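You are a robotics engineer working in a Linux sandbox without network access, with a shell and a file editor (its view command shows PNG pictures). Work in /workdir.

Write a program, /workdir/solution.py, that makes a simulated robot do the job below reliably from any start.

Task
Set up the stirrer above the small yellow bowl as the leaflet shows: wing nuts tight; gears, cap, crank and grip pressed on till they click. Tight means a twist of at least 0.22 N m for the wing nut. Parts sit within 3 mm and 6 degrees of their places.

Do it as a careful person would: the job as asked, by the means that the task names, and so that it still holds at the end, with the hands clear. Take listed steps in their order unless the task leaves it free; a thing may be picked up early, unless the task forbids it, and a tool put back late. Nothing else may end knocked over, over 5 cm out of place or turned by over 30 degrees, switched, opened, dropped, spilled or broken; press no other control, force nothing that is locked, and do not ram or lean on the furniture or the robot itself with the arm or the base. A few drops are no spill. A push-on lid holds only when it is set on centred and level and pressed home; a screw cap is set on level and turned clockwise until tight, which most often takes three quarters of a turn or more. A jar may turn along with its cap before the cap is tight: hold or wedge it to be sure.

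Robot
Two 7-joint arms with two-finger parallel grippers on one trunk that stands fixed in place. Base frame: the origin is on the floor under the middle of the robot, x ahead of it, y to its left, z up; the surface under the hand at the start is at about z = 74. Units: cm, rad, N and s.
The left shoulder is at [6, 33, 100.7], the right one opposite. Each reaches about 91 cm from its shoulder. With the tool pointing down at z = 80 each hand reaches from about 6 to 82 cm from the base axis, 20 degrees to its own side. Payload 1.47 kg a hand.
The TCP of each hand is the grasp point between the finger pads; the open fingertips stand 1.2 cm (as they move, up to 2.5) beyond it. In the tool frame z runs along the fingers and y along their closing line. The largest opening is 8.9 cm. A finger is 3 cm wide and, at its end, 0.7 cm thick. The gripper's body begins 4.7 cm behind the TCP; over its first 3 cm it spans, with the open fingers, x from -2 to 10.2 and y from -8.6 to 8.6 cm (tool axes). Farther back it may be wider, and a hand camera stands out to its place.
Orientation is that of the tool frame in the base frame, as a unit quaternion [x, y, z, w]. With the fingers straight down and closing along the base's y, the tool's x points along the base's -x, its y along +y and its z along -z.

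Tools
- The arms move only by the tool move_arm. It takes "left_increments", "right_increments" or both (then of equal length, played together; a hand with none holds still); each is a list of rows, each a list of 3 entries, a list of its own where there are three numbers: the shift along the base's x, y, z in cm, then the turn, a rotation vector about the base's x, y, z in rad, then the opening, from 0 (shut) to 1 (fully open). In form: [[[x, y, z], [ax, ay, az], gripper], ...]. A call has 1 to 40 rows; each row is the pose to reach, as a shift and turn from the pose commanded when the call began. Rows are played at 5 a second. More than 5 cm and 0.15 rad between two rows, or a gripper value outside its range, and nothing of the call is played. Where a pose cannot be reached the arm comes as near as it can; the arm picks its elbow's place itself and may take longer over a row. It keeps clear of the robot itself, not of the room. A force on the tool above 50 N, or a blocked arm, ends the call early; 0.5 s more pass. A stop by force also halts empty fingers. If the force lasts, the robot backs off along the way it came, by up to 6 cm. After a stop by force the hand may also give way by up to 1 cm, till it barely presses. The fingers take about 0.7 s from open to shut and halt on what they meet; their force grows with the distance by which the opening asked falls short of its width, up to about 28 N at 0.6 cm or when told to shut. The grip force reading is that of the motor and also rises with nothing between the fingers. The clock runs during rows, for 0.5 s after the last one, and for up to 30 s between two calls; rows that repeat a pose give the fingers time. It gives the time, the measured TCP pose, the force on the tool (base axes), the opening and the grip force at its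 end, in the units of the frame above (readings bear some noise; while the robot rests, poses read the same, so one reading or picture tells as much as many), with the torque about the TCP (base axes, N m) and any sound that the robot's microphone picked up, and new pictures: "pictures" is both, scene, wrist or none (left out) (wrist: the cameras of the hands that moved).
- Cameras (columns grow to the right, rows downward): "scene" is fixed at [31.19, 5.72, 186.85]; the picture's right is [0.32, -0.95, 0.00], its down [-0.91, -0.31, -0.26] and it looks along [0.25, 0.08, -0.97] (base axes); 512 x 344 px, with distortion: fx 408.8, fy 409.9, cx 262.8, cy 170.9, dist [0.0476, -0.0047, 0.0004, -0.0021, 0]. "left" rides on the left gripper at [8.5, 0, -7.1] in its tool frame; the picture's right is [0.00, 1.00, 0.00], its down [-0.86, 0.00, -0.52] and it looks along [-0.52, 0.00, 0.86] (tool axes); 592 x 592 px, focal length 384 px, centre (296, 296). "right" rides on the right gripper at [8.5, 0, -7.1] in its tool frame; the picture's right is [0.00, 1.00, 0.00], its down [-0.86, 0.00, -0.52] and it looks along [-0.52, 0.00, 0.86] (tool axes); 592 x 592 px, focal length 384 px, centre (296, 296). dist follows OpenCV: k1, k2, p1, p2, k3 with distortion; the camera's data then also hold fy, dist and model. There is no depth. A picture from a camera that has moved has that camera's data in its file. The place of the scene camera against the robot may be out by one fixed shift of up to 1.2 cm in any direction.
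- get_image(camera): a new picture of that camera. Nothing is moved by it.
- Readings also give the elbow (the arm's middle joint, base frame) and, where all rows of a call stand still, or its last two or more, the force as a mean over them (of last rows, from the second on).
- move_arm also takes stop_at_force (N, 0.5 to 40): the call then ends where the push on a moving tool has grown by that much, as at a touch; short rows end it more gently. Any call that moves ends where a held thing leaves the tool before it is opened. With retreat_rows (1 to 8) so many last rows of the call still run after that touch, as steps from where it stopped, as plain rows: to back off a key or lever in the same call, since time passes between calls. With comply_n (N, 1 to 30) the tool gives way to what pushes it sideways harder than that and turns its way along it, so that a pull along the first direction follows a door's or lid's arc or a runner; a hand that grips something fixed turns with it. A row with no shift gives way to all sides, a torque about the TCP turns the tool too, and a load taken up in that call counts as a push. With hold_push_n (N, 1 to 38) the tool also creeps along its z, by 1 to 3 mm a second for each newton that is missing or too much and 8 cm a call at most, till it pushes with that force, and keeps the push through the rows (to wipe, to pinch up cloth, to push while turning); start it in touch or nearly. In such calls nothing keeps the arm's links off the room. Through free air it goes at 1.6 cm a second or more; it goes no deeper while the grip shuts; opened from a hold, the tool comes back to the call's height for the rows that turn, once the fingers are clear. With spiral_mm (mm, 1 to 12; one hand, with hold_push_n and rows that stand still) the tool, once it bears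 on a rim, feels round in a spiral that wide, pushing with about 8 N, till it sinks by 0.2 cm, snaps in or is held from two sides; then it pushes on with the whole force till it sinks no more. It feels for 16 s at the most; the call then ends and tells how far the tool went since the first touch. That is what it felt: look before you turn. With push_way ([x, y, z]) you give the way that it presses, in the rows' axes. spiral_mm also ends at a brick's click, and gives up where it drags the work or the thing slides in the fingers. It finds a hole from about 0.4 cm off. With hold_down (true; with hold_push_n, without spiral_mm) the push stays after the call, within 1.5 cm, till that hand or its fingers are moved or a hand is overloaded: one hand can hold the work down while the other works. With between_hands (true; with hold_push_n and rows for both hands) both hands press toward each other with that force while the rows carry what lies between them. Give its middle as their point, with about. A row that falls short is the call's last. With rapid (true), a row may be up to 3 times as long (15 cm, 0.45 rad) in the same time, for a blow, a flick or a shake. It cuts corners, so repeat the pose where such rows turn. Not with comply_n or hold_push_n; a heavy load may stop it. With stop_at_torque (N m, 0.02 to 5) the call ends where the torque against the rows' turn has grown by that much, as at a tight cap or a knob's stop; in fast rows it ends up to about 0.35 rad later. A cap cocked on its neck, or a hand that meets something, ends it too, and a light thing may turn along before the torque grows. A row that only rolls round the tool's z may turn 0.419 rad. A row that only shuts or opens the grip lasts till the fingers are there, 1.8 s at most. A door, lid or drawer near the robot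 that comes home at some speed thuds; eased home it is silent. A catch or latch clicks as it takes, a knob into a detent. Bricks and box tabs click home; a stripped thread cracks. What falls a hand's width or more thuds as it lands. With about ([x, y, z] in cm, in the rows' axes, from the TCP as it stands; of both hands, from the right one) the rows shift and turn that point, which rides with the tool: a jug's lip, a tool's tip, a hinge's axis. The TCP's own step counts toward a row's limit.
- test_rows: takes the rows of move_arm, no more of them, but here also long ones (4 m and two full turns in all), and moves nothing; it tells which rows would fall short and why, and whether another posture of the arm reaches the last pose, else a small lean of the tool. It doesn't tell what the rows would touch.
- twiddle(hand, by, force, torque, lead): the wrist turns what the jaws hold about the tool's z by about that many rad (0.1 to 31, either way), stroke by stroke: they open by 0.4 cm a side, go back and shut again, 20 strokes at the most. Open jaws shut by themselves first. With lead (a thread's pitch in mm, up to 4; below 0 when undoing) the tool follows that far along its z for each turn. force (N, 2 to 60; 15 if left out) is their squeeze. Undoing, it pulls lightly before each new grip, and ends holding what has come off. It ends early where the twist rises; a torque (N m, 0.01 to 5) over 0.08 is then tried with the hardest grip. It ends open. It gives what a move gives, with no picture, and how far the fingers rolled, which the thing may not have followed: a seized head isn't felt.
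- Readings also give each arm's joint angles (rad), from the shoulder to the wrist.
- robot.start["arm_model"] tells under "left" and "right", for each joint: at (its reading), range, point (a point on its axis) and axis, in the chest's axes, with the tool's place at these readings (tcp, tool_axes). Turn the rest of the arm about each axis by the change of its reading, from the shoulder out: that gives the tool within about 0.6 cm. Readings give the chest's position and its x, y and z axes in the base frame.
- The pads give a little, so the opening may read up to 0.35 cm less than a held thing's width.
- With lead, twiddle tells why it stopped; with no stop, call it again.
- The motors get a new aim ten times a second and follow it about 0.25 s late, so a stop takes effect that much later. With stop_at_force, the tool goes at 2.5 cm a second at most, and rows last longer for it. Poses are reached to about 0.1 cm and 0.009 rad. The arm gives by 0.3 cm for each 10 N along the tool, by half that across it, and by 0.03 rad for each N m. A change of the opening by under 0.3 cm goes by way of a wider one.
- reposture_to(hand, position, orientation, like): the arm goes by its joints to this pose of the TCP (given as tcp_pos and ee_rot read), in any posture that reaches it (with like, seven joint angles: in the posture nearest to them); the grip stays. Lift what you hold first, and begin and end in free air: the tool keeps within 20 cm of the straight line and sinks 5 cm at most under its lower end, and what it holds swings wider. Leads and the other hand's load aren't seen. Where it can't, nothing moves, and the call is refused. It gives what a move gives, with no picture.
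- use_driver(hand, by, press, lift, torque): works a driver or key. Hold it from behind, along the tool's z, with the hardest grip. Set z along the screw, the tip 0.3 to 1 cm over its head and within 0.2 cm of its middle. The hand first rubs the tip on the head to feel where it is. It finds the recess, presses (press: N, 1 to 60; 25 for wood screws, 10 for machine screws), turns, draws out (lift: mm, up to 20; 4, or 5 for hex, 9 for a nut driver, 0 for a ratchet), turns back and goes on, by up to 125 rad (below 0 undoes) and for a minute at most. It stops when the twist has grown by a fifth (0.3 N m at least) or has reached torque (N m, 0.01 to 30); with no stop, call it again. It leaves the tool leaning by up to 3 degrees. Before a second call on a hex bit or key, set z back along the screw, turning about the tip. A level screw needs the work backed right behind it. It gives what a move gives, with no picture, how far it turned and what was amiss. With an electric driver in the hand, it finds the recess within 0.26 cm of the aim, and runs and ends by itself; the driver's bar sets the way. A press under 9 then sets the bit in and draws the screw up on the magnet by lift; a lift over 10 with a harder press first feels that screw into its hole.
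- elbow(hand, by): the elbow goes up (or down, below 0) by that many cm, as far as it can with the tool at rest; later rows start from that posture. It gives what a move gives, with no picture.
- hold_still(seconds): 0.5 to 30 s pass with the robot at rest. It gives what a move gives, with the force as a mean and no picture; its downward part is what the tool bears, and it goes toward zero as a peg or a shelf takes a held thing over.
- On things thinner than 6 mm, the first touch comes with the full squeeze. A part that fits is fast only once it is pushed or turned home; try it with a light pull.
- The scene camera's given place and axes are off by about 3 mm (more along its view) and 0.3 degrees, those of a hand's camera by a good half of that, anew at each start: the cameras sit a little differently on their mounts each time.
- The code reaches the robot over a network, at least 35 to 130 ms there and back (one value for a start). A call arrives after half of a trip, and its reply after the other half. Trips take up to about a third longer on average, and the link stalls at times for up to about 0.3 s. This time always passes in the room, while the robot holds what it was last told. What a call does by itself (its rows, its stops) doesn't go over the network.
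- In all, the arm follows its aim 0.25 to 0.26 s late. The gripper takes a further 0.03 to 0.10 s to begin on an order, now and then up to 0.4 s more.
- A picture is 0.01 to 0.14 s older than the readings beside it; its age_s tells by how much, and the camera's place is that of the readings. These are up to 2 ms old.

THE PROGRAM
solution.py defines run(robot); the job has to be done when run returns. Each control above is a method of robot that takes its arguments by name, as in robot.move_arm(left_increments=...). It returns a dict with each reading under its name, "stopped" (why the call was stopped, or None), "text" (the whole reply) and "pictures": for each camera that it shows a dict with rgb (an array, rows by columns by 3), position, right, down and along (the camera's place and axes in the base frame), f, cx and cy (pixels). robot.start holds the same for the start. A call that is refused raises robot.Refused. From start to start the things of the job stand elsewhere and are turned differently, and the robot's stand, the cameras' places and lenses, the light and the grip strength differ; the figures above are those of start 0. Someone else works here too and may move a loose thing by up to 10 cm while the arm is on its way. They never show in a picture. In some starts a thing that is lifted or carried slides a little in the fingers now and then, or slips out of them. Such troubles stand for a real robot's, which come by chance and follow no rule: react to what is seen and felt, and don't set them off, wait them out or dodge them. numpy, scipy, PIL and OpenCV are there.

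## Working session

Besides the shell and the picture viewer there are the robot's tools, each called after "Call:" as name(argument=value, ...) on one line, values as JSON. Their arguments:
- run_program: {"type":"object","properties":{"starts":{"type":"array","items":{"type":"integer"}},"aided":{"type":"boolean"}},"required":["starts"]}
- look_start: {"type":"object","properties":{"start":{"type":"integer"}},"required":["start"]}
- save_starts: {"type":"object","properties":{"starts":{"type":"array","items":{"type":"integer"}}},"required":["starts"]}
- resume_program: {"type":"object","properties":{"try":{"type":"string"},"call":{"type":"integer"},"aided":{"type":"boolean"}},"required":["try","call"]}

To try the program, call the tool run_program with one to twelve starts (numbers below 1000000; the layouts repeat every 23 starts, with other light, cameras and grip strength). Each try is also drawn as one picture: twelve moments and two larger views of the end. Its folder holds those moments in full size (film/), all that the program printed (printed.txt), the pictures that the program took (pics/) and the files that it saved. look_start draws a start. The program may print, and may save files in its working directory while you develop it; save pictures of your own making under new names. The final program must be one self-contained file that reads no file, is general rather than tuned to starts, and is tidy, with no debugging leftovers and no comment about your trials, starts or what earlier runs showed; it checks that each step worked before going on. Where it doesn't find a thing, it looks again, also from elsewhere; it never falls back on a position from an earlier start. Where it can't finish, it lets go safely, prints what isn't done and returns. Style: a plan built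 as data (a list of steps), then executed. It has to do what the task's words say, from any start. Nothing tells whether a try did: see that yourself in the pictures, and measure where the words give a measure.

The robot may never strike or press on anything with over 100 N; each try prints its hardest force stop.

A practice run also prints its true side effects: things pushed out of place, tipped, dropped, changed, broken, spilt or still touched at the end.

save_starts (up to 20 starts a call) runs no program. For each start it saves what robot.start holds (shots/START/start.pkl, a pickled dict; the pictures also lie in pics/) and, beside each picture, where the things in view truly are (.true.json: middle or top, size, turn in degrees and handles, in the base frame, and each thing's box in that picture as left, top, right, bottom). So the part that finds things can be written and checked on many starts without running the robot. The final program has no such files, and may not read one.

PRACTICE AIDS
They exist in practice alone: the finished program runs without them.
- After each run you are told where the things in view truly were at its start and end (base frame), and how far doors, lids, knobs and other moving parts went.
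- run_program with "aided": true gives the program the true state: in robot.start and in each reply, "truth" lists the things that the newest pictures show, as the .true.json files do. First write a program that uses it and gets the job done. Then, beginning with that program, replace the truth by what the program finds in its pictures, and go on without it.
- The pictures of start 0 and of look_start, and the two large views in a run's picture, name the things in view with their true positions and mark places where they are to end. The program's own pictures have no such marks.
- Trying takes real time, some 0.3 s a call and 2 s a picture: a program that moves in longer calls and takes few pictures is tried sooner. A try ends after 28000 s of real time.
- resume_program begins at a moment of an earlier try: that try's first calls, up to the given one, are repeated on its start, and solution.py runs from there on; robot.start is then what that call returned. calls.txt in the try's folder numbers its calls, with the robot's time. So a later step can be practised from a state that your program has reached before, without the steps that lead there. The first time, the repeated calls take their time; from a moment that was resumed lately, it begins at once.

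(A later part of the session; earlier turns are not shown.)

```bash
cd /workdir; cat src/20_shapes.py
```

```text
# ---------------------------------------------------------------- the things

MAKESHIFT, LAST_RESORT = 1.0, 2.5    # the costs of holds that serve only to lay a thing over, and of those it may swing in


@dataclass(eq=False)
class Hold:
    """A line on a thing along which the pads can close on it: z runs up the line and y across it."""

    pose: np.ndarray
    length: float
    width: float
    cost: float = 0.0


def holds(low, high, width, x=0.0, turns=(0,), cost=0.0):
    return [Hold(shift(x, 0, low) @ turn(Z * angle), high - low, width, cost) for angle in turns]


@dataclass(eq=False)
class Shape:
    """A kind of thing, in its own frame; z is up once it is in its place."""

    name: str
    solids: list                                # convex pieces; the first `painted` bear the colour
    rims: list = field(default_factory=list)    # edges in faces that look along z, or against it if at z = 0
    colour: str = ""
    painted: int = 9
    rests: tuple = ((0, 0),)                    # pitch and roll of the ways in which it may lie
    period: float = 0.0                         # the least turn about z that shows; 0 if it is round
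    count: int = 1
    wires: list = field(default_factory=list)   # pieces that take up room but are seen through
    holds: list = field(default_factory=list)
    mouth: np.ndarray = None                    # the opening through which its rims are seen, if it is hollow
    flip: np.ndarray = None                     # the move that turns it over, if it looks the same then
    tips: "Shape" = None                        # the ends of the pins on which it takes other parts
    floor: tuple = None                         # half length, half width and height of a face on which parts may lie

    def cloud(self):
        return np.vstack([solid.surface(0.5 if solid.radius < 6 else 0.9) for solid in self.solids + self.wires])

    def points(self):
        return np.vstack([solid.points for solid in self.solids + self.wires])

    def heart(self):
        """The middle of the coloured pieces."""
        points = np.vstack([solid.points for solid in self.solids[:self.painted]])
        return (points.min(0) + points.max(0)) / 2

    def radius(self):
        return np.linalg.norm(self.points - self.heart, axis=1).max()

    def through_mouth(self, eye, points):
        """Which points lie within a hollow thing and are seen through its mouth."""
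        radius, _, height = self.mouth[0]
        crossing = points + (eye - points) * (height - points[:, 2:]) / (eye[2] - points[:, 2:])
        return (np.linalg.norm(crossing[:, :2], axis=1) < radius) & (self.wires[0].distance(points) < 0.2)


@dataclass(eq=False)
class Thing:
    shape: Shape
    pose: np.ndarray
    carrier: "Thing" = None                     # what it has been mounted on
    merit: float = 0.0                          # how well the pictures in which it was found showed it
    doubts: int = 0                             # how often it was found again where it had seemed not to be

    @property
    def heart(self):
        return apply(self.pose, self.shape.heart)

    @property
    def cloud(self):
        return apply(self.pose, self.shape.cloud)


def joined(things):
    """Some things as one, in the frame of the first."""
    shape = Shape("whole", [], period=2 * np.pi)
    for thing in things:
        pose = inverse(things[0].pose) @ thing.pose
        shape.solids += [Solid(apply(pose, solid.points)) for solid in thing.shape.solids]
        shape.wires += [Solid(apply(pose, solid.points)) for solid in thing.shape.wires]
        shape.rims += [apply(pose, rim) for rim in thing.shape.rims if thing.shape.mouth is None]
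    return Thing(shape, things[0].pose)


QUARTER = np.pi / 2
PLATE_TOP, ROD_TOP, ROD_SPREAD, BEATER_SPREAD, FLANGE, CRANK_THROW = 1.4, 15.4, 12.8, 2.8, 1.96, 5.0


def pin(low, top, x=0.0):
    return lathe((0.39, low), (0.39, top - 0.1), (0.29, top), x=x)


def tips(top, *xs):
    return Shape("tips", [pin(top - 1.45, top, x) for x in xs], [circle(0.29, top, x) for x in xs])


def turned_over(height):
    return shift(z=height) @ turn(X * np.pi)


def tube(name, length, grips):
    return Shape(name, [lathe((1.08, 0), (1.08, length))], [circle(0.46, length)], "black",
                 rests=((0, 0), (QUARTER, 0)), count=2, holds=grips, flip=turned_over(length))


def beater(colour, top):
    solids = [lathe((FLANGE, 0), (FLANGE, 1.4)), lathe((1.35, -1.4), (1.59, -1.15), (1.59, 0)),
              pin(1.4, top), lathe((0.23, -5.6), (0.23, -1.4))]
    cage = lathe((0.3, -11.1), (1.1, -10.1), (1.3, -7), (0.25, -5.6))
    grips = (holds(1.65, top, 0.78) + holds(0.25, 1.4, 3.96, cost=0.3) + holds(-0.8, 1.4, 3.96, cost=0.2)
             + holds(-5.2, -1.6, 0.55, cost=MAKESHIFT) + holds(-10, -7, 2.3, cost=LAST_RESORT))
    return Shape(colour + " beater", solids, [], colour, 2, ((1.485, 0), (0, 0)), wires=[cage], holds=grips,
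                 tips=tips(top, 0))


def wing(side):
    points = [(0.7, 0.25), (1.5, 0.3), (2.1, 1.35), (2.05, 2.15), (1.35, 2.2), (0.7, 1.25)]
    return Solid([(side * x, y, z) for x, z in points for y in (-0.16, 0.16)])


BASE = Shape("base", [slab(-14.92, 14.92, 7.43, 0.75, 0, PLATE_TOP)]
             + [pin(PLATE_TOP, ROD_TOP, x) for x in (-ROD_SPREAD, ROD_SPREAD)],
             [circle(6.85, 1.8), circle(5.98, 1.8)], period=np.pi, tips=tips(ROD_TOP, -ROD_SPREAD, ROD_SPREAD),
             floor=(14.9, 7.4, PLATE_TOP))
RACK = Shape("rack", [box((-8.2, 8.2), (-2.8, 2.8), zs) for zs in ((11.3, 12.5), (0, 0.5))]
             + [box(xs, (-2.8, 2.8), (0.5, 11.3)) for xs in ((-8.2, -7.2), (7.2, 8.2))],
             [circle(1.73, 12.5, x) for x in (-3.7, 3.7)], period=np.pi)
STRIP = Shape("peg strip", [box((-11, 11), (-2.4, 2.4), (0, 0.8))], period=np.pi,
              wires=[lathe((0.33, 0.8), (0.33, 2.2), x=x) for x in (8, 2.04, -3.48)] + [lathe((0.46, 0.8), (0.46, 2.55), x=-8.28)],
              floor=(11, 2.4, 0.8))
LEAFLET = Shape("leaflet", [box((0, 19), (-21, 21), (0, 0.4)),
                            Solid(corners((0, 0.5), (-21, 21), (0.5,)), corners((15, 15.5), (-21, 21), (26.6,)))],
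                period=2 * np.pi)
BOWL = Shape("bowl", [lathe((9.98, 7.5), (9.98, 8.2))], [circle(8.81, 6.95), circle(6.03, 1.83)],
             wires=[lathe((5.6, 0), (6.2, 1.8), (9.1, 7), (9.1, 7.5))], mouth=circle(8.7, 8.2), floor=(5, 5, 0.3),
             holds=[Hold(shift(0, 9.41, 7.77) @ turn(-X * 0.625) @ shift(z=-3.1) @ turn(Z * angle), 3.4, 1.25)
                    for angle in (0, np.pi)])
BOWL.cloud = np.vstack([circle(radius, z) for radius, z in (
    (2, 0.3), (4, 0.3), (5.6, 0), (6.1, 1.8), (6.8, 3.1), (7.5, 4.4), (8.2, 5.7), (8.9, 7), (8.9, 8.2), (10, 7.5), (10, 8.2))])
BRIDGE = Shape("bridge", [slab(-14.47, 14.47, 2.58, 0.57, 0, 1.2)],
               [circle(radius, 1.2, side * x) for radius, x in ((1.67, BEATER_SPREAD), (0.48, ROD_SPREAD))
                for side in (1, -1)], period=np.pi, floor=(14.4, 2.5, 1.2),
               holds=[holds(0.2, 1.2, 5.16, x, cost=0.1 * abs(x) + LAST_RESORT * (abs(x) > 3))[0]
                      for x in (0, 2.8, -2.8, 5.5, -5.5, 8.5, -8.5)])
PILLAR = tube("pillar", 8.15, holds(6.5, 8.15, 2.16) + holds(3.5, 8.15, 2.16, cost=0.1))
SPACER = tube("spacer", 2.2, holds(0.35, 2.2, 2.16))
CLAMP = Shape("rim clamp", [slab(-1.35, 4.01, 1.29, 0.47, 0, 1)], [circle(0.47, 1)], "blue",
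              rests=((0, 0), (0, QUARTER)), period=2 * np.pi, count=2, flip=turned_over(1),
              holds=holds(0.22, 1, 2.58, 0.5) + holds(0.22, 1, 2.58, 0.5, (np.pi,), 0.1)
              + holds(0.22, 1, 5.36, 1.33, (QUARTER, -QUARTER), 0.3))
NUT = Shape("wing nut", [lathe((0.89, 0), (0.89, 1.2)), wing(1), wing(-1)], [circle(0.42, 1.2), circle(0.42, 0)], "grey",
            rests=((0, 0), (0, QUARTER), (0.36, QUARTER), (-0.36, QUARTER), (0, 2.2)), period=np.pi, count=2,
            holds=holds(0.3, 1.2, 1.78) + holds(0.9, 2.2, 4.2, 0, (QUARTER,), MAKESHIFT)
            + holds(1.35, 2.2, 4.2, 0, (QUARTER,), MAKESHIFT + 0.5)
            + holds(0.9, 2.2, 4.05, 0, (QUARTER - 0.36, QUARTER + 0.36), MAKESHIFT + 0.3))
WHITE, RED = beater("white", 4.38), beater("red", 5.28)
GEAR = Shape("gear", [lathe((2.63, 0), (2.63, 0.82)), lathe((1.09, 0.82), (1.09, 2))],
             [circle(0.42, 2), circle(0.42, 0)], "orange", rests=((0, 0), (np.pi, 0), (2.5, 0), (QUARTER, 0)), count=2,
             holds=holds(1.0, 2, 2.18) + holds(-0.5, 0.82, 5.45, cost=MAKESHIFT))
CAP = Shape("cap", [lathe((0.78, 0), (0.78, 1.2), (0.58, 1.38))], [circle(0.42, 0)], "black",
            rests=((0, 0), (QUARTER, 0), (np.pi, 0)), holds=holds(0.25, 1.2, 1.56))
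GRIP = Shape("grip", [lathe((1.08, 0), (1.08, 1.6)), lathe((1.08, 1.6), (1.23, 1.95), (1.23, 2.63), (0.98, 2.93))],
             [circle(0.42, 0)], "black", rests=((0, 0), (1.5, 0), (np.pi, 0)), holds=holds(0.9, 2.63, 2.46))
CRANK = Shape("crank", [lathe((1.09, 0), (1.09, 1.87)),
                        Solid(*[end for z in (1.87, 2.78) for end in (rounded(-1.08, 0.12, 1.05, 0.47, z),
                                                                      circle(0.8, z, CRANK_THROW))]),
                        pin(2.78, 4.33, CRANK_THROW)], [circle(0.42, 0)], "red", 2,
              ((0.36, 0.15), (0.36, -0.15), (0.06, QUARTER), (0.06, -QUARTER), (-0.25, np.pi)), 2 * np.pi,
              holds=holds(0.3, 1.87, 2.18) + holds(0.3, 1.87, 2.18, 0, (np.pi,), 0.1)
              + holds(0.2, 2.8, 6.88, 2.36, (QUARTER, -QUARTER), 0.8)
              + holds(1.6, 2.8, 6.88, 2.36, (QUARTER, -QUARTER), MAKESHIFT + 0.3)
              + holds(3.0, 4.33, 0.78, CRANK_THROW, (0, np.pi), LAST_RESORT),
              tips=tips(4.33, CRANK_THROW))
POST = Shape("arm's foot", [lathe((7, 0), (7, 34))])
LOOSE = (GEAR, CLAMP, CRANK, RED, WHITE, PILLAR, GRIP, SPACER, CAP, NUT)

MOUNT = frame((8.5, 0, -7.12), np.array([[0, -0.856, -0.517], [1, 0, 0], [0, -0.517, 0.856]]))
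FULL_WIDTH = 8.88
FINGER_EDGES = np.array([[(1.11, 4.45, 1.09), (-1.09, 4.45, 1.08)], [(-1.51, 4.45, 0.62), (-1.51, 4.45, -2.39)],
                         [(1.59, 5.12, 0.7), (1.59, 5.12, -0.56)], [(1.49, 4.75, 1.04), (1.49, 5.14, 1.04)],
                         [(1.18, 5.52, -0.62), (1.18, 5.53, -2.69)]])


def tip_reach(width):
    """How far the fingertips stand beyond the TCP at an opening."""
    return float(np.interp(width, [0, 2.7, 4.0, 5.3, 7.1, 8.9], [2.48, 2.52, 2.42, 2.26, 1.88, 1.22]))


@functools.lru_cache(maxsize=None)
def finger_solids(width):
    tip, half = tip_reach(width), width / 2
    knuckle = corners((-1.3, 1.3), np.array([-2, 0]) + 5.75 + 0.33 * width, np.array([-1.3, 0.9]) + tip - 7.7)
    pivot = corners((-1.5, 1.5), (half + 0.3, half + 1.75), (tip - 4.9, tip - 3.5))
    parts = [corners((-1.5, 1.5), (half, half + 0.7), (tip - 1.4, tip)),
             corners((-1.5, 1.5), (half, half + 1.35), (tip - 4.2, tip - 1.3)),
             np.vstack([pivot, knuckle]),
             np.vstack([pivot, corners((-1.5, 1.5), (1.0, 2.6), (-6, -4.7))])]
    return [Solid(points * (1, side, 1)) for points in parts for side in (1, -1)]


HAND_BODY = [Solid(corners((-2.1, 2.1), (-4.6, 4.6), (-4.7,)), corners((-3.1, 3.1), (-5.4, 5.4), (-7,)),
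                   corners((-4, 4), (-5.4, 5.4), (-16,))),
             box((-6, -3), (-1.8, 1.8), (-12.8, -8.4)),
             Solid(corners((7.3, 10.6), (-1.6, 1.6), (-9.6, -6.2)), corners((3,), (-1, 1), (-13.2, -11))),
             lathe((4.7, -15), (4.7, -31))]
```

```bash
cd /workdir; cat src/30_sight.py
```

```text
# ---------------------------------------------------------------- sight

def edge_field(rgb):
    """The directions of a picture's edges, as vectors at twice their angle; a clear edge has length 1."""
    logs = np.log(rgb + 20)
    gx, gy = (cv2.Sobel(logs, -1, *order) / 8 for order in ((1, 0), (0, 1)))
    tensor = np.dstack([(gx * gx - gy * gy).sum(-1), 2 * (gx * gy).sum(-1)])
    return tensor / (np.linalg.norm(tensor, axis=-1, keepdims=True) + 0.008)


class View:
    """One picture of a hand's camera."""

    def __init__(self, picture, arm):
        self.arm, self.width = arm, round(arm.width, 1)
        self.rgb = np.asarray(picture["rgb"], np.float32)
        self.focal, self.middle = picture["f"], np.array([picture["cx"], picture["cy"]]) - 0.5
        axes = Rotation.from_matrix(np.array([picture[k] for k in ("right", "down", "along")]).T)
        self.given = frame(picture["position"] - arm.camera_offset, axes.as_matrix())
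        self.tool = self.given @ inverse(MOUNT)

    @property
    def pose(self):
        return self.given @ self.arm.camera_error

    def project(self, points):
        local = apply(inverse(self.pose), points)
        return local[..., :2] / np.maximum(local[..., 2:], 0.5) * self.focal + self.middle

    def on_level(self, pixels, height):
        """Where the rays through some pixels meet a level plane."""
        flat = (np.asarray(pixels, float) - self.middle) / self.focal
        rays = np.concatenate([flat, np.ones_like(flat[..., :1])], -1) @ self.pose[:3, :3].T
        return self.pose[:3, 3] + rays * (height - self.pose[2, 3]) / np.minimum(rays[..., 2:], -1e-3)

    def sample(self, image, pixels):
        pixels = np.asarray(pixels, np.float32)
        return cv2.remap(image, pixels[..., 0], pixels[..., 1], cv2.INTER_LINEAR, borderMode=cv2.BORDER_REPLICATE)

    def hulls(self, pose, solids):
        return [cv2.convexHull((16 * self.project(apply(pose, solid.points))).astype(np.int32)) for solid in solids]

    def cover(self, pose, solids, grow=0):
        """The pixels that some solids cover."""
        mask = np.zeros(self.rgb.shape[:2], np.uint8)
        for hull in self.hulls(pose, solids):
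            cv2.fillConvexPoly(mask, hull, 1, shift=4)
        return cv2.dilate(mask, np.ones((2 * grow + 1,) * 2, np.uint8))

    def unblocked(self):
        """The pixels that the hand leaves free."""
        mask = 1 - self.cover(self.tool, finger_solids(self.width), 5)
        mask[-22:] = 0
        return mask

    def tones(self):
        """The logarithms of red against green, of blue against green, and of green."""
        logs = np.log(cv2.GaussianBlur(self.rgb, (0, 0), 0.7) + 4)
        return np.dstack([logs[..., 0] - logs[..., 1], logs[..., 2] - logs[..., 1], logs[..., 1]])

    def colours(self):
        """Masks of the colours, judged against the table's wood."""
        wood = (np.abs(self.tones[..., :2] - self.arm.tint) < (0.12, 0.15)).all(-1) & (self.tones[..., 2] > 3.8)
        red, blue, light = np.moveaxis(self.tones, -1, 0)
        tint = np.median(self.tones[wood, :2], 0) if wood.mean() > 0.15 else self.arm.tint
        red, blue = red - tint[0], blue - tint[1]
        light = light - (np.median(light[wood]) if wood.mean() > 0.03 else np.log(self.rgb.mean()))
        masks = {"black": (red < 0.02) & (red > -0.3) & ((light < -0.3) & (blue > 0.15) | (light < -0.75)),
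                 "grey": (red < -0.07) & (red > -0.3) & (blue > 0.11) & (light > -0.6),
                 "white": (red < -0.05) & (red > -0.3) & (blue > 0.07) & (light > -0.25),
                 "blue": (red < -0.3) & (blue > 0.45),
                 "orange": (red > 0.2) & (blue < -0.07) & (light > -1.2) & (blue < 0.3 - 0.6 * red),
                 "red": (red > 0.36) & (blue > -0.15),
                 "wood": (np.abs(red) < 0.1) & (np.abs(blue) < 0.11) & (light > -0.6)}
        return {name: mask.astype(np.uint8) & self.unblocked for name, mask in masks.items()}

    def glitter(self):
        """How strong the fine contrast is, as on thin bright metal, from 0 to 1."""
        light = np.log(self.rgb.mean(-1) + 20)
        detail = np.abs(cv2.GaussianBlur(light, (0, 0), 0.8) - cv2.medianBlur(cv2.medianBlur(light, 5), 5))
        return np.clip(cv2.GaussianBlur(detail, (0, 0), 2) / 0.08, 0, 1) * self.unblocked

    def edges(self):
        return cv2.GaussianBlur(edge_field(self.rgb) * self.unblocked[..., None], (0, 0), 1.5)

    def shows(self, points, others=(), margin=0.12):
        """Which points lie in the picture and behind neither the fingers nor other things."""
        pixels = self.project(points)
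        seen = ((pixels > 6) & (pixels < np.array(self.rgb.shape[1::-1]) - 7)).all(-1)
        blockers = [Thing(Shape("fingers", finger_solids(self.width)), self.tool)]
        if len(others) and seen.any():
            eye, middle = self.pose[:3, 3], points.mean(0)
            aside = np.linalg.norm(np.cross([other.heart - eye for other in others], unit(middle - eye)), axis=1)
            aside -= np.linalg.norm(points - middle, axis=1).max() + margin
            blockers += [other for other, distance in zip(others, aside) if distance < other.shape.radius]
        for blocker in blockers:
            back, shape = inverse(blocker.pose), blocker.shape
            eye, local = apply(back, self.pose[:3, 3]), apply(back, points)
            hidden = np.any([solid.hides(eye, local, margin) for solid in shape.solids + shape.wires], axis=0)
            seen &= ~hidden if shape.mouth is None else ~hidden | shape.through_mouth(eye, local)
        return seen


def outline(thing, view, others=()):
    """Points along the visible edges of a thing, and the outward directions there in the picture."""
    eye = apply(inverse(thing.pose), view.pose[:3, 3])
    loops = [(solid.points, solid) for solid in thing.shape.solids]
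    loops += [(rim, None) for rim in thing.shape.rims if unit(eye - rim[0])[2] * (1 if rim[0, 2] else -1) > 0.25]
    points, normals = [], []
    for loop, own in loops:
        pixels = view.project(apply(thing.pose, loop))
        order = cv2.convexHull(pixels.astype(np.float32), returnPoints=False).ravel()
        order = np.r_[order, order[0]]
        sides = np.diff(pixels[order], axis=0)
        ends = np.r_[0, np.cumsum(np.linalg.norm(sides, axis=1) + 1e-9)]
        along = np.arange(0.5, ends[-1], max(2.5, ends[-1] / 150))
        side = np.searchsorted(ends, along) - 1
        share = ((along - ends[side]) / np.diff(ends)[side])[:, None]
        local = loop[order[side]] * (1 - share) + loop[order[side + 1]] * share
        free = np.ones(len(local), bool)
        if thing.shape.mouth is not None and not own:
            free = thing.shape.through_mouth(eye, local)
        else:
            for solid in thing.shape.solids + thing.shape.wires:
                if solid is not own:
                    free &= ~solid.hides(eye, local, 0.02 if own else -0.03)
        points.append(local[free])
        normals.append((sides[side, ::-1] * (1, -1) / np.diff(ends)[side, None])[free])
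    points, normals = apply(thing.pose, np.vstack(points)), np.vstack(normals)
    seen = view.shows(points, [other for other in others if other is not thing])
    return points[seen], normals[seen]


def edge_offsets(view, pixels, normals, reach):
    """How far along each normal the clearest edge lies, and how clear it is (0 to 1)."""
    steps = np.arange(-reach - 1, reach + 1.01, 0.5)
    line = pixels[:, None] + normals[:, None] * steps[:, None]
    across = normals[:, None, ::-1] * (0.8, -0.8)
    profile = sum(view.sample(view.rgb, line + k * across) for k in (-1, 0, 1)) / 3
    level = (profile[:, 2:] + profile[:, :-2]).mean(-1) / 2
    strength = np.linalg.norm(profile[:, 2:] - profile[:, :-2], axis=-1) / np.sqrt(level.mean(1, keepdims=True) + 20)
    peaks = (strength[:, 1:-1] >= strength[:, 2:]) & (strength[:, 1:-1] >= strength[:, :-2])
    liking = peaks * strength[:, 1:-1] / (1 + (steps[2:-2] / reach) ** 2)
    rows, best = np.arange(len(pixels)), liking.argmax(1) + 1
    low, top, high = (strength[rows, best + k] for k in (-1, 0, 1))
    offsets = steps[best + 1] + 0.25 * np.clip((high - low) / (2 * top - low - high + 1e-6), -1, 1)
    return offsets, np.clip(top - 0.4, 0, 1.5) / 1.5 * peaks[rows, best - 1]


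def finger_outline(view):
    """Points along the straight edges of the wide open fingers, and their normals in the picture."""
    points, normals = [], []
    for edge, side in itertools.product(FINGER_EDGES, (1, -1)):
        ends = apply(view.tool, edge * (1, side, 1))
        line = np.linspace(*ends, 3 + int(2 * np.linalg.norm(edge[1] - edge[0])))
        points.append(line)
        normals += [unit(np.diff(view.project(ends), axis=0)[0])[::-1] * (1, -1)] * len(line)
    return np.vstack(points), np.array(normals)


def edge_equations(points, normals, view, reach):
    """How far edges are missed, the weights of that, and its slopes by a point's place and the camera's pose."""
    if len(points) < 6:
        return np.zeros(0), np.zeros(0), np.zeros((0, 3)), np.zeros((0, 6))
    offsets, clarity = edge_offsets(view, view.project(points), normals, reach)
    local = apply(inverse(view.pose), points)
    slope = np.c_[normals, -(normals * local[:, :2]).sum(1) / local[:, 2]] * view.focal / local[:, 2:]
    weights = clarity / (1 + (offsets / (0.4 * reach)) ** 2) ** 2
    return offsets, weights, slope @ view.pose[:3, :3].T, -np.c_[slope, np.cross(local, slope)]


def stiffness(spreads, axes=np.eye(3), lever=np.zeros(3)):
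    """The weight of a prior on a pose, from its spreads (cm and rad) along and about axes through a point."""
    local = np.kron(np.eye(2), axes.T) @ np.block([[np.eye(3), np.cross(lever, np.eye(3))], [np.zeros((3, 3)), np.eye(3)]])
    return local.T @ np.diag(1 / np.square(spreads)) @ local


FLAT = stiffness((3, 3, 0.01, 0.002, 0.002, 0.5))
PROPPED = stiffness((3, 3, 0.5, 0.15, 0.15, 0.5))
DRAPED = stiffness((3, 3, 0.05, 0.05, 0.05, 0.5))
SURE = 0.42             # a match that leaves no doubt
CAMERA = stiffness((0.15, 0.15, 0.15, 0.003, 0.003, 0.003))


def fit(things, views, others=(), reaches=(5, 4, 3, 2, 2), priors=None, arms=()):
    """Moves things, and the cameras of the given arms on their mounts, till the edges in the views agree."""
    priors = [FLAT] * len(things) if priors is None else priors
    origins = [thing.pose for thing in things]
    size = 6 * (len(things) + len(arms))
    for reach in reaches:
        matrix, vector = np.zeros((size, size)), np.zeros(size)
        drifts = [difference(thing.pose, origin) for thing, origin in zip(things, origins)]
        drifts += [difference(arm.camera_error, np.eye(4)) for arm in arms]
        for k, (prior, drift) in enumerate(zip(priors + [CAMERA] * len(arms), drifts)):
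            matrix[6 * k:6 * k + 6, 6 * k:6 * k + 6], vector[6 * k:6 * k + 6] = prior, -prior @ drift
        for view in views:
            mount = 6 * (len(things) + arms.index(view.arm)) + np.arange(6) if view.arm in arms else None
            terms = []
            for k, thing in enumerate(things):
                points, normals = outline(thing, view, others)
                offsets, weights, by_place, by_camera = edge_equations(points, normals, view, reach)
                slopes = np.c_[by_place, np.cross(points[:len(offsets)] - thing.pose[:3, 3], by_place)]
                terms.append((6 * k + np.arange(6), slopes, offsets, weights) if mount is None else
                             (np.r_[6 * k + np.arange(6), mount], np.c_[slopes, by_camera], offsets, weights))
            if mount is not None and view.width > FULL_WIDTH - 0.1:
                offsets, weights, _, by_camera = edge_equations(*finger_outline(view), view, reach)
                terms.append((mount, by_camera, offsets, 0.5 * weights))
            for columns, slopes, offsets, weights in terms:
                matrix[np.ix_(columns, columns)] += slopes.T @ (slopes * weights[:, None])
                vector[columns] += slopes.T @ (weights * offsets)
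        steps = np.linalg.solve(matrix, vector).reshape(-1, 6)
        for thing, step in zip(things, steps):
            thing.pose = moved(thing.pose, step)
        for arm, step in zip(arms, steps[len(things):]):
            arm.camera_error = moved(arm.camera_error, step)


def edge_match(things, views, others=()):
    """The share of the outlines of some things that the views bear out."""
    weights = np.concatenate([[]] + [edge_equations(*outline(thing, view, others), view, 3)[1]
                                     for thing in things for view in views])
    return weights.sum() / (len(weights) + 10)


def moves_about(point, ways, *amounts):
    """All moves made up of some amounts along some ways; a way is a shift and a turn about the point."""
    steps = np.array(list(itertools.product(*amounts))) @ np.array(ways)
    moves = np.tile(np.eye(4), (len(steps), 1, 1))
    moves[:, :3, :3] = Rotation.from_rotvec(steps[:, 3:]).as_matrix()
    moves[:, :3, 3] = steps[:, :3] + point - moves[:, :3, :3] @ point
    return moves


def edge_scores(thing, view, others, moves):
    """How much of a thing's outline lies along a view's edges after each of some small moves, and its pixels then."""
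    points, normals = outline(thing, view, others)
    pixels = view.project(points @ np.swapaxes(moves[:, :3, :3], 1, 2) + moves[:, None, :3, 3])
    if not len(points):
        return np.zeros(len(moves)), pixels
    doubled = np.c_[normals[:, 0] ** 2 - normals[:, 1] ** 2, 2 * normals.prod(1)]
    return (view.sample(view.edges, pixels) * doubled).sum((1, 2)), pixels


def silhouette(thing, view):
    """A window of the picture round a thing's coloured pieces, and the pixels in it that they cover."""
    hulls = view.hulls(thing.pose, thing.shape.solids[:thing.shape.painted])
    pixels, size = np.vstack(hulls)[:, 0] // 16, np.array(view.unblocked.shape[::-1])
    low = np.clip(pixels.min(0) - 8, 0, size - 1)
    high = np.clip(pixels.max(0) + 9, low + 1, size)
    window = np.s_[low[1]:high[1], low[0]:high[0]]
    inside = np.zeros((high - low)[::-1], np.uint8)
    for hull in hulls:
        cv2.fillConvexPoly(inside, (hull - 16 * low).astype(np.int32), 1, shift=4)
    return window, inside & view.unblocked[window]


def colour_match(thing, view):
    """How well a thing's silhouette and its colour's patch cover each other."""
    window, inside = silhouette(thing, view)
    patch = view.colours[thing.shape.colour][window] & cv2.dilate(inside, np.ones((11, 11), np.uint8))
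    return np.count_nonzero(inside & patch) / (np.count_nonzero(inside | patch) + 5)


def likeness(thing, view):
    """A coarse match: the colour, and for a beater the glitter of its wires."""
    merit = colour_match(thing, view)
    if thing.shape.colour and thing.shape.wires:
        line = np.outer(np.r_[-10.5:-2:0.4, 2:4.5:0.4], Z)
        merit *= 0.5 + 0.6 * view.sample(view.glitter, view.project(apply(thing.pose, line))[None]).mean()
    return merit


def settle(thing, views):
    """Shifts and tips a thing that may lie propped up for as long as its coarse match grows."""
    best = sum(likeness(thing, view) for view in views)
    across = np.cross(Z, thing.pose[:3, 2] + 0.1 * thing.pose[:3, 0])
    ways = np.vstack([np.eye(6)[:3], np.r_[0, 0, 0, 0.15 * Z], np.r_[0, 0, 0, 0.15 * unit(across)]])
    for size in (0.6, 0.6, 0.3, 0.3, 0.15):
        for way, sign in itertools.product(ways if len(views) > 1 else ways[[0, 1, 3]], (1, -1)):
            trial = Thing(thing.shape, moved(thing.pose, sign * size * way))
            merit = sum(likeness(trial, view) for view in views)
            if merit > best + 0.002 and apply(trial.pose, thing.shape.points)[:, 2].min() > TABLE - 0.3:
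                best, thing.pose = merit, trial.pose


def showing(thing, views, others=()):
    """The views in which the middle of a thing is not hidden."""
    others = [other for other in others if other is not thing]
    return [view for view in views if view.shows(thing.heart[None], others)[0]]


def match(thing, views, others=()):
    """How sure it is that a thing is where it is thought to be, from 0 to 1."""
    edges = edge_match([thing], views, others)
    if not thing.shape.colour:
        return edges
    patches = sorted(colour_match(thing, view) for view in views)
    trust = 0.25 if thing.shape is NUT else 0.5     # bright metal mirrors what is round it
    return edges ** (1 - trust) * np.mean(patches[len(patches) // 3:]) ** trust if patches else 0.0


def resting(shape, rest, yaw, xy=(0, 0), level=TABLE):
    """The pose of a thing that lies in one of its ways, with its middle over a point."""
    pose = turn(Z * yaw) @ turn(Y * rest[0]) @ turn(X * rest[1])
    pose[:2, 3] = xy - apply(pose, shape.heart)[:2]
    pose[2, 3] = level - apply(pose, shape.points)[:, 2].min()
    return pose


def find_large(shape, views, middle, span, others=(), yaws=None):
    """Finds a large thing within a span about a point by the level edges on its first solid."""
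    scale, top = 3, shape.solids[0].points[:, 2].max()
    half = int(np.abs(shape.solids[0].points[:, :2]).max() * 1.45 * scale)
    xs, ys = (c + np.arange(-s * scale - half, s * scale + half + 1) / scale for c, s in zip(middle, span))
    grid = np.stack([*np.meshgrid(xs, ys), np.full((len(ys), len(xs)), TABLE + top)], -1)
    edges, count = 0, 0.5
    for view in views:
        pixels = view.project(grid)
        free = np.pad(view.unblocked[2:-2, 2:-2], 2)
        for other in others:
            free &= 1 - view.cover(other.pose, other.shape.solids + other.shape.wires, 3)
        seen = view.sample(free, pixels)[..., None]
        edges = edges + seen * edge_field(view.sample(cv2.GaussianBlur(view.rgb, (0, 0), 1), pixels))
        count = count + seen
    edges = cv2.GaussianBlur((edges / count).astype(np.float32), (0, 0), 0.8)
    points, normals = [], []
    for loop in [shape.solids[0].points] + [rim for rim in shape.rims if abs(rim[0, 2] - top) < 0.6]:
        loop = cv2.convexHull(loop[:, :2].astype(np.float32))[:, 0]
        for a, b in zip(loop, np.roll(loop, -1, 0)):
            line = np.linspace(a, b, int(np.linalg.norm(b - a) * scale) + 1, endpoint=False)
            points += list(line)
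            normals += [math.atan2(*(b - a)[::-1]) + QUARTER] * len(line)
    found = []
    for yaw in np.arange(0, shape.period + 0.01, 0.04) if yaws is None else yaws:
        column, row = (np.array(points) @ turn(Z * yaw)[:2, :2].T * scale + half).round().astype(int).T
        template = np.zeros((2 * half + 1, 2 * half + 1, 2), np.float32)
        template[row, column] = np.c_[np.cos(2 * (np.array(normals) + yaw)), np.sin(2 * (np.array(normals) + yaw))]
        _, best, _, (column, row) = cv2.minMaxLoc(cv2.matchTemplate(edges, template, cv2.TM_CCORR))
        found.append((best, xs[column + half], ys[row + half], yaw))
    _, x, y, yaw = max(found)
    thing = Thing(shape, shift(x, y, TABLE) @ turn(Z * yaw))
    fit([thing], views, others, (8, 6, 4, 3, 2))
    return thing


def yaws_for(shape, rest):
    """The turns about the plumb line that have to be tried for a thing that lies in one of its ways."""
    period = shape.period if not any(np.sin(rest).round(2)) else 2 * np.pi
    return np.arange(0, period + 0.01, min(0.6 / shape.radius + 0.03, 0.3))


def among(spots, point, margin):
    """Whether a point lies over one of some spots."""
    return np.abs(spots - point)[:, :2].max(1).min() < margin


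def patch_guesses(shapes, view, others, spots):
    """Things on the table that would explain the patches of their colour in a view, each with its merit."""
    mask = view.colours[shapes[0].colour].copy()
    if shapes[0].colour in ("grey", "white"):
        for other in others:
            if other.shape in (BASE, BRIDGE, LEAFLET):
                mask &= 1 - view.cover(other.pose, other.shape.solids, 2)
    mask = cv2.morphologyEx(mask, cv2.MORPH_CLOSE, np.ones((3, 3), np.uint8))
    if shapes[0] is not NUT:
        mask = cv2.morphologyEx(mask, cv2.MORPH_OPEN, np.ones((5, 5), np.uint8))
    _, _, stats, centres = cv2.connectedComponentsWithStats(mask)
    for area, centre in zip(stats[1:, cv2.CC_STAT_AREA], centres[1:]):
        spot = view.on_level(centre, TABLE + 1)
        size = area * (np.linalg.norm(spot - view.pose[:3, 3]) / view.focal) ** 2
        if not 0.6 < size < 45 or not among(spots, spot, 1.5):
            continue
        for shape in shapes:
            for rest in shape.rests:
                things = [centred(Thing(shape, resting(shape, rest, yaw)), view, centre) for yaw in yaws_for(shape, rest)]
                merit, thing = max(((likeness(thing, view), thing) for thing in things), key=lambda guess: guess[0])
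                if merit > (0.2 if shape is NUT else 0.4):
                    yield merit, thing


def coloured_spots(shape, rest, views, others, spots):
    """Spots over which the views show the colour of a thing that may lie there: the likeliest, well apart."""
    hearts = spots + Z * (Thing(shape, resting(shape, rest, 0)).heart[2] - TABLE)
    shares, counts = np.zeros(len(spots)), np.full(len(spots), 0.3)
    patches = [view.sample(cv2.GaussianBlur(1.0 * view.colours[shape.colour], (0, 0), 3.5),
                           np.resize(view.project(hearts), (len(spots) // 100 + 1, 100, 2))).ravel()[:len(spots)]
               for view in views]
    some = np.flatnonzero(np.max(patches, axis=0) > 0.3)
    for view, patch in zip(views, patches):
        seen = some[view.shows(hearts[some], others)]
        shares[seen], counts[seen] = shares[seen] + patch[seen], counts[seen] + 1
    votes = shares / counts
    while votes.max() > (0.22 if shape is NUT else 0.4):
        spot = spots[votes.argmax()]
        votes[np.abs(spots - spot).max(1) < 1.2] = 0
        yield spot


def edge_guesses(shape, views, others, spots):
    """Things that would explain the edges round the spots with their colour, each with its merit."""
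    span = np.linspace(-1, 1, 11)
    moves = moves_about(np.zeros(3), np.eye(6)[:2], span, span)
    for rest in shape.rests:
        guesses = []
        for spot in itertools.islice(coloured_spots(shape, rest, views, others, spots), 150):
            things = [Thing(shape, resting(shape, rest, yaw, spot[:2], spot[2])) for yaw in yaws_for(shape, rest)]
            near = sorted(showing(things[0], views, others), key=lambda view: np.linalg.norm(view.pose[:3, 3] - spot))
            scores = np.zeros((len(things), len(moves)))
            for row, thing in zip(scores, things):
                sums, pixels = zip(*[edge_scores(thing, view, (), moves) for view in near[:3]]) if near else ((), ())
                row += sum(sums) / (sum(some.shape[1] for some in pixels) + 20)
            k, move = np.unravel_index(scores.argmax(), scores.shape)
            guesses.append((scores.max(), Thing(shape, moves[move] @ things[k].pose)))
        yield from sorted(guesses, key=lambda guess: -guess[0])[:8]


def centred(thing, view, pixel):
    """Shifts a thing on its level till the middle of its silhouette falls on a pixel."""
    height = thing.heart[2]
    spot = view.on_level(pixel, height)
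    thing.pose = frame(spot - thing.heart) @ thing.pose
    (rows, columns), inside = silhouette(thing, view)
    if inside.any():
        middle = np.mean(np.nonzero(inside), axis=1)[::-1] + (columns.start, rows.start)
        thing.pose = frame(spot - view.on_level(middle, height)) @ thing.pose
    return thing


def reversed_thing(thing):
    """The thing turned end for end about its middle."""
    return Thing(thing.shape, frame(thing.heart) @ turn(Z * np.pi) @ frame(-thing.heart) @ thing.pose)


def judged(thing, views, others, prior=FLAT):
    """Fits a thing to the views that show it, and notes how well they agree."""
    views = showing(thing, views, others)
    fit([thing], views, others, (7, 5, 3, 2), [prior])
    thing.merit = match(thing, views, others) * len(views) / (len(views) + 0.2)
    return thing


def refined(guesses, views, others):
    """Fits of the best guesses, as they lie flat and, if they are long and that is poor, as they may lean."""
    tried = []
    for _, guess in sorted(guesses, key=lambda guess: -guess[0]):
        shape, axis, seen = guess.shape, guess.pose[:3, 2], showing(guess, views, others)
        if sum(other.shape is shape and np.linalg.norm(guess.heart - other.heart) < 0.8 and axis @ other.pose[:3, 2] > 0.95
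               for other in tried) >= 2:
            continue
        tried.append(guess)
        flat = judged(Thing(shape, guess.pose), seen, others)
        yield flat
        if shape is CLAMP or abs(axis[2]) < 0.5 and shape in (CAP, GRIP):
            yield judged(reversed_thing(guess), seen, others)
        if len(seen) > 1 and flat.merit < SURE and shape in (RED, WHITE, CRANK, PILLAR):
            leaning = Thing(shape, guess.pose)
            settle(leaning, seen)
            judged(leaning, seen, others, PROPPED).merit -= 0.1 if leaning.cloud[:, 2].min() > TABLE - 0.3 else 1
            yield leaning


def draped(thing, others):
    """The thing as it would lie on the low things under it."""
    ground = np.vstack([(0, 0, TABLE)] + [other.cloud for other in others])
    ground, cloud = ground[ground[:, 2] < TABLE + 2.5], thing.cloud
    gaps, nearest = cKDTree(ground[:, :2]).query(cloud[:, :2], 12)
    sunk = np.where(gaps < 0.4, ground[nearest, 2], TABLE).max(1) - cloud[:, 2]
    middle, slopes = cloud.mean(0), corners(*[np.linspace(-0.5, 0.5, 41)] * 2, (0,))
    lifts = (sunk - slopes @ (cloud - middle).T).max(1) + 0.1 * np.linalg.norm(slopes, axis=1)
    change = frame(middle + Z * lifts.min()) @ turn(np.cross(slopes[lifts.argmin()], Z)) @ frame(-middle)
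    return Thing(thing.shape, change @ thing.pose)


def chosen(candidates, wanted, others, least):
    """The best of some candidates that stay clear of each other, as far as they are wanted."""
    found, taken, missing = [], [thing for thing in others if thing.shape in LOOSE], list(wanted)
    for thing in sorted(candidates, key=lambda thing: -thing.merit):
        if thing.merit > least and not any(overlap(thing, other) for other in taken):
            taken.append(thing)
            if thing.shape in missing:
                missing.remove(thing.shape)
                found.append(thing)
    return found, missing


def find_small(wanted, views, others, spots):
    """Finds as many things of each shape as the wanted list names, as far as the views show them on some spots."""
    candidates = []
    for colour in {shape.colour for shape in wanted}:
        shapes = [shape for shape in LOOSE if shape.colour == colour]
        candidates += refined([guess for view in views for guess in patch_guesses(shapes, view, others, spots)], views, others)
    sure, missing = chosen([thing for thing in candidates if among(spots, thing.heart, 0.3)], wanted, others, SURE)
    for shape in set(missing):
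        candidates += refined(edge_guesses(shape, views, others + sure, spots), views, others)
    candidates = [thing for thing in candidates if among(spots, thing.heart, 0.8)]
    for _ in range(2):
        found = chosen(candidates, wanted, others, 0.3)[0]
        for thing in found:
            rest = others + [other for other in found if other is not thing]
            lifted = draped(thing, rest)
            if lifted.cloud[:, 2].mean() > thing.cloud[:, 2].mean() + 0.2:
                best = max(judged(thing, views, rest), judged(lifted, views, rest, DRAPED), key=lambda seen: seen.merit)
                thing.pose, thing.merit = best.pose, best.merit
    return found


def overlap(one, other):
    """Whether the middle of either thing lies within the other."""
    return any(solid.distance(apply(inverse(a.pose), b.heart)) < 0.4
               for a, b in ((one, other), (other, one)) for solid in a.shape.solids + a.shape.wires)
```

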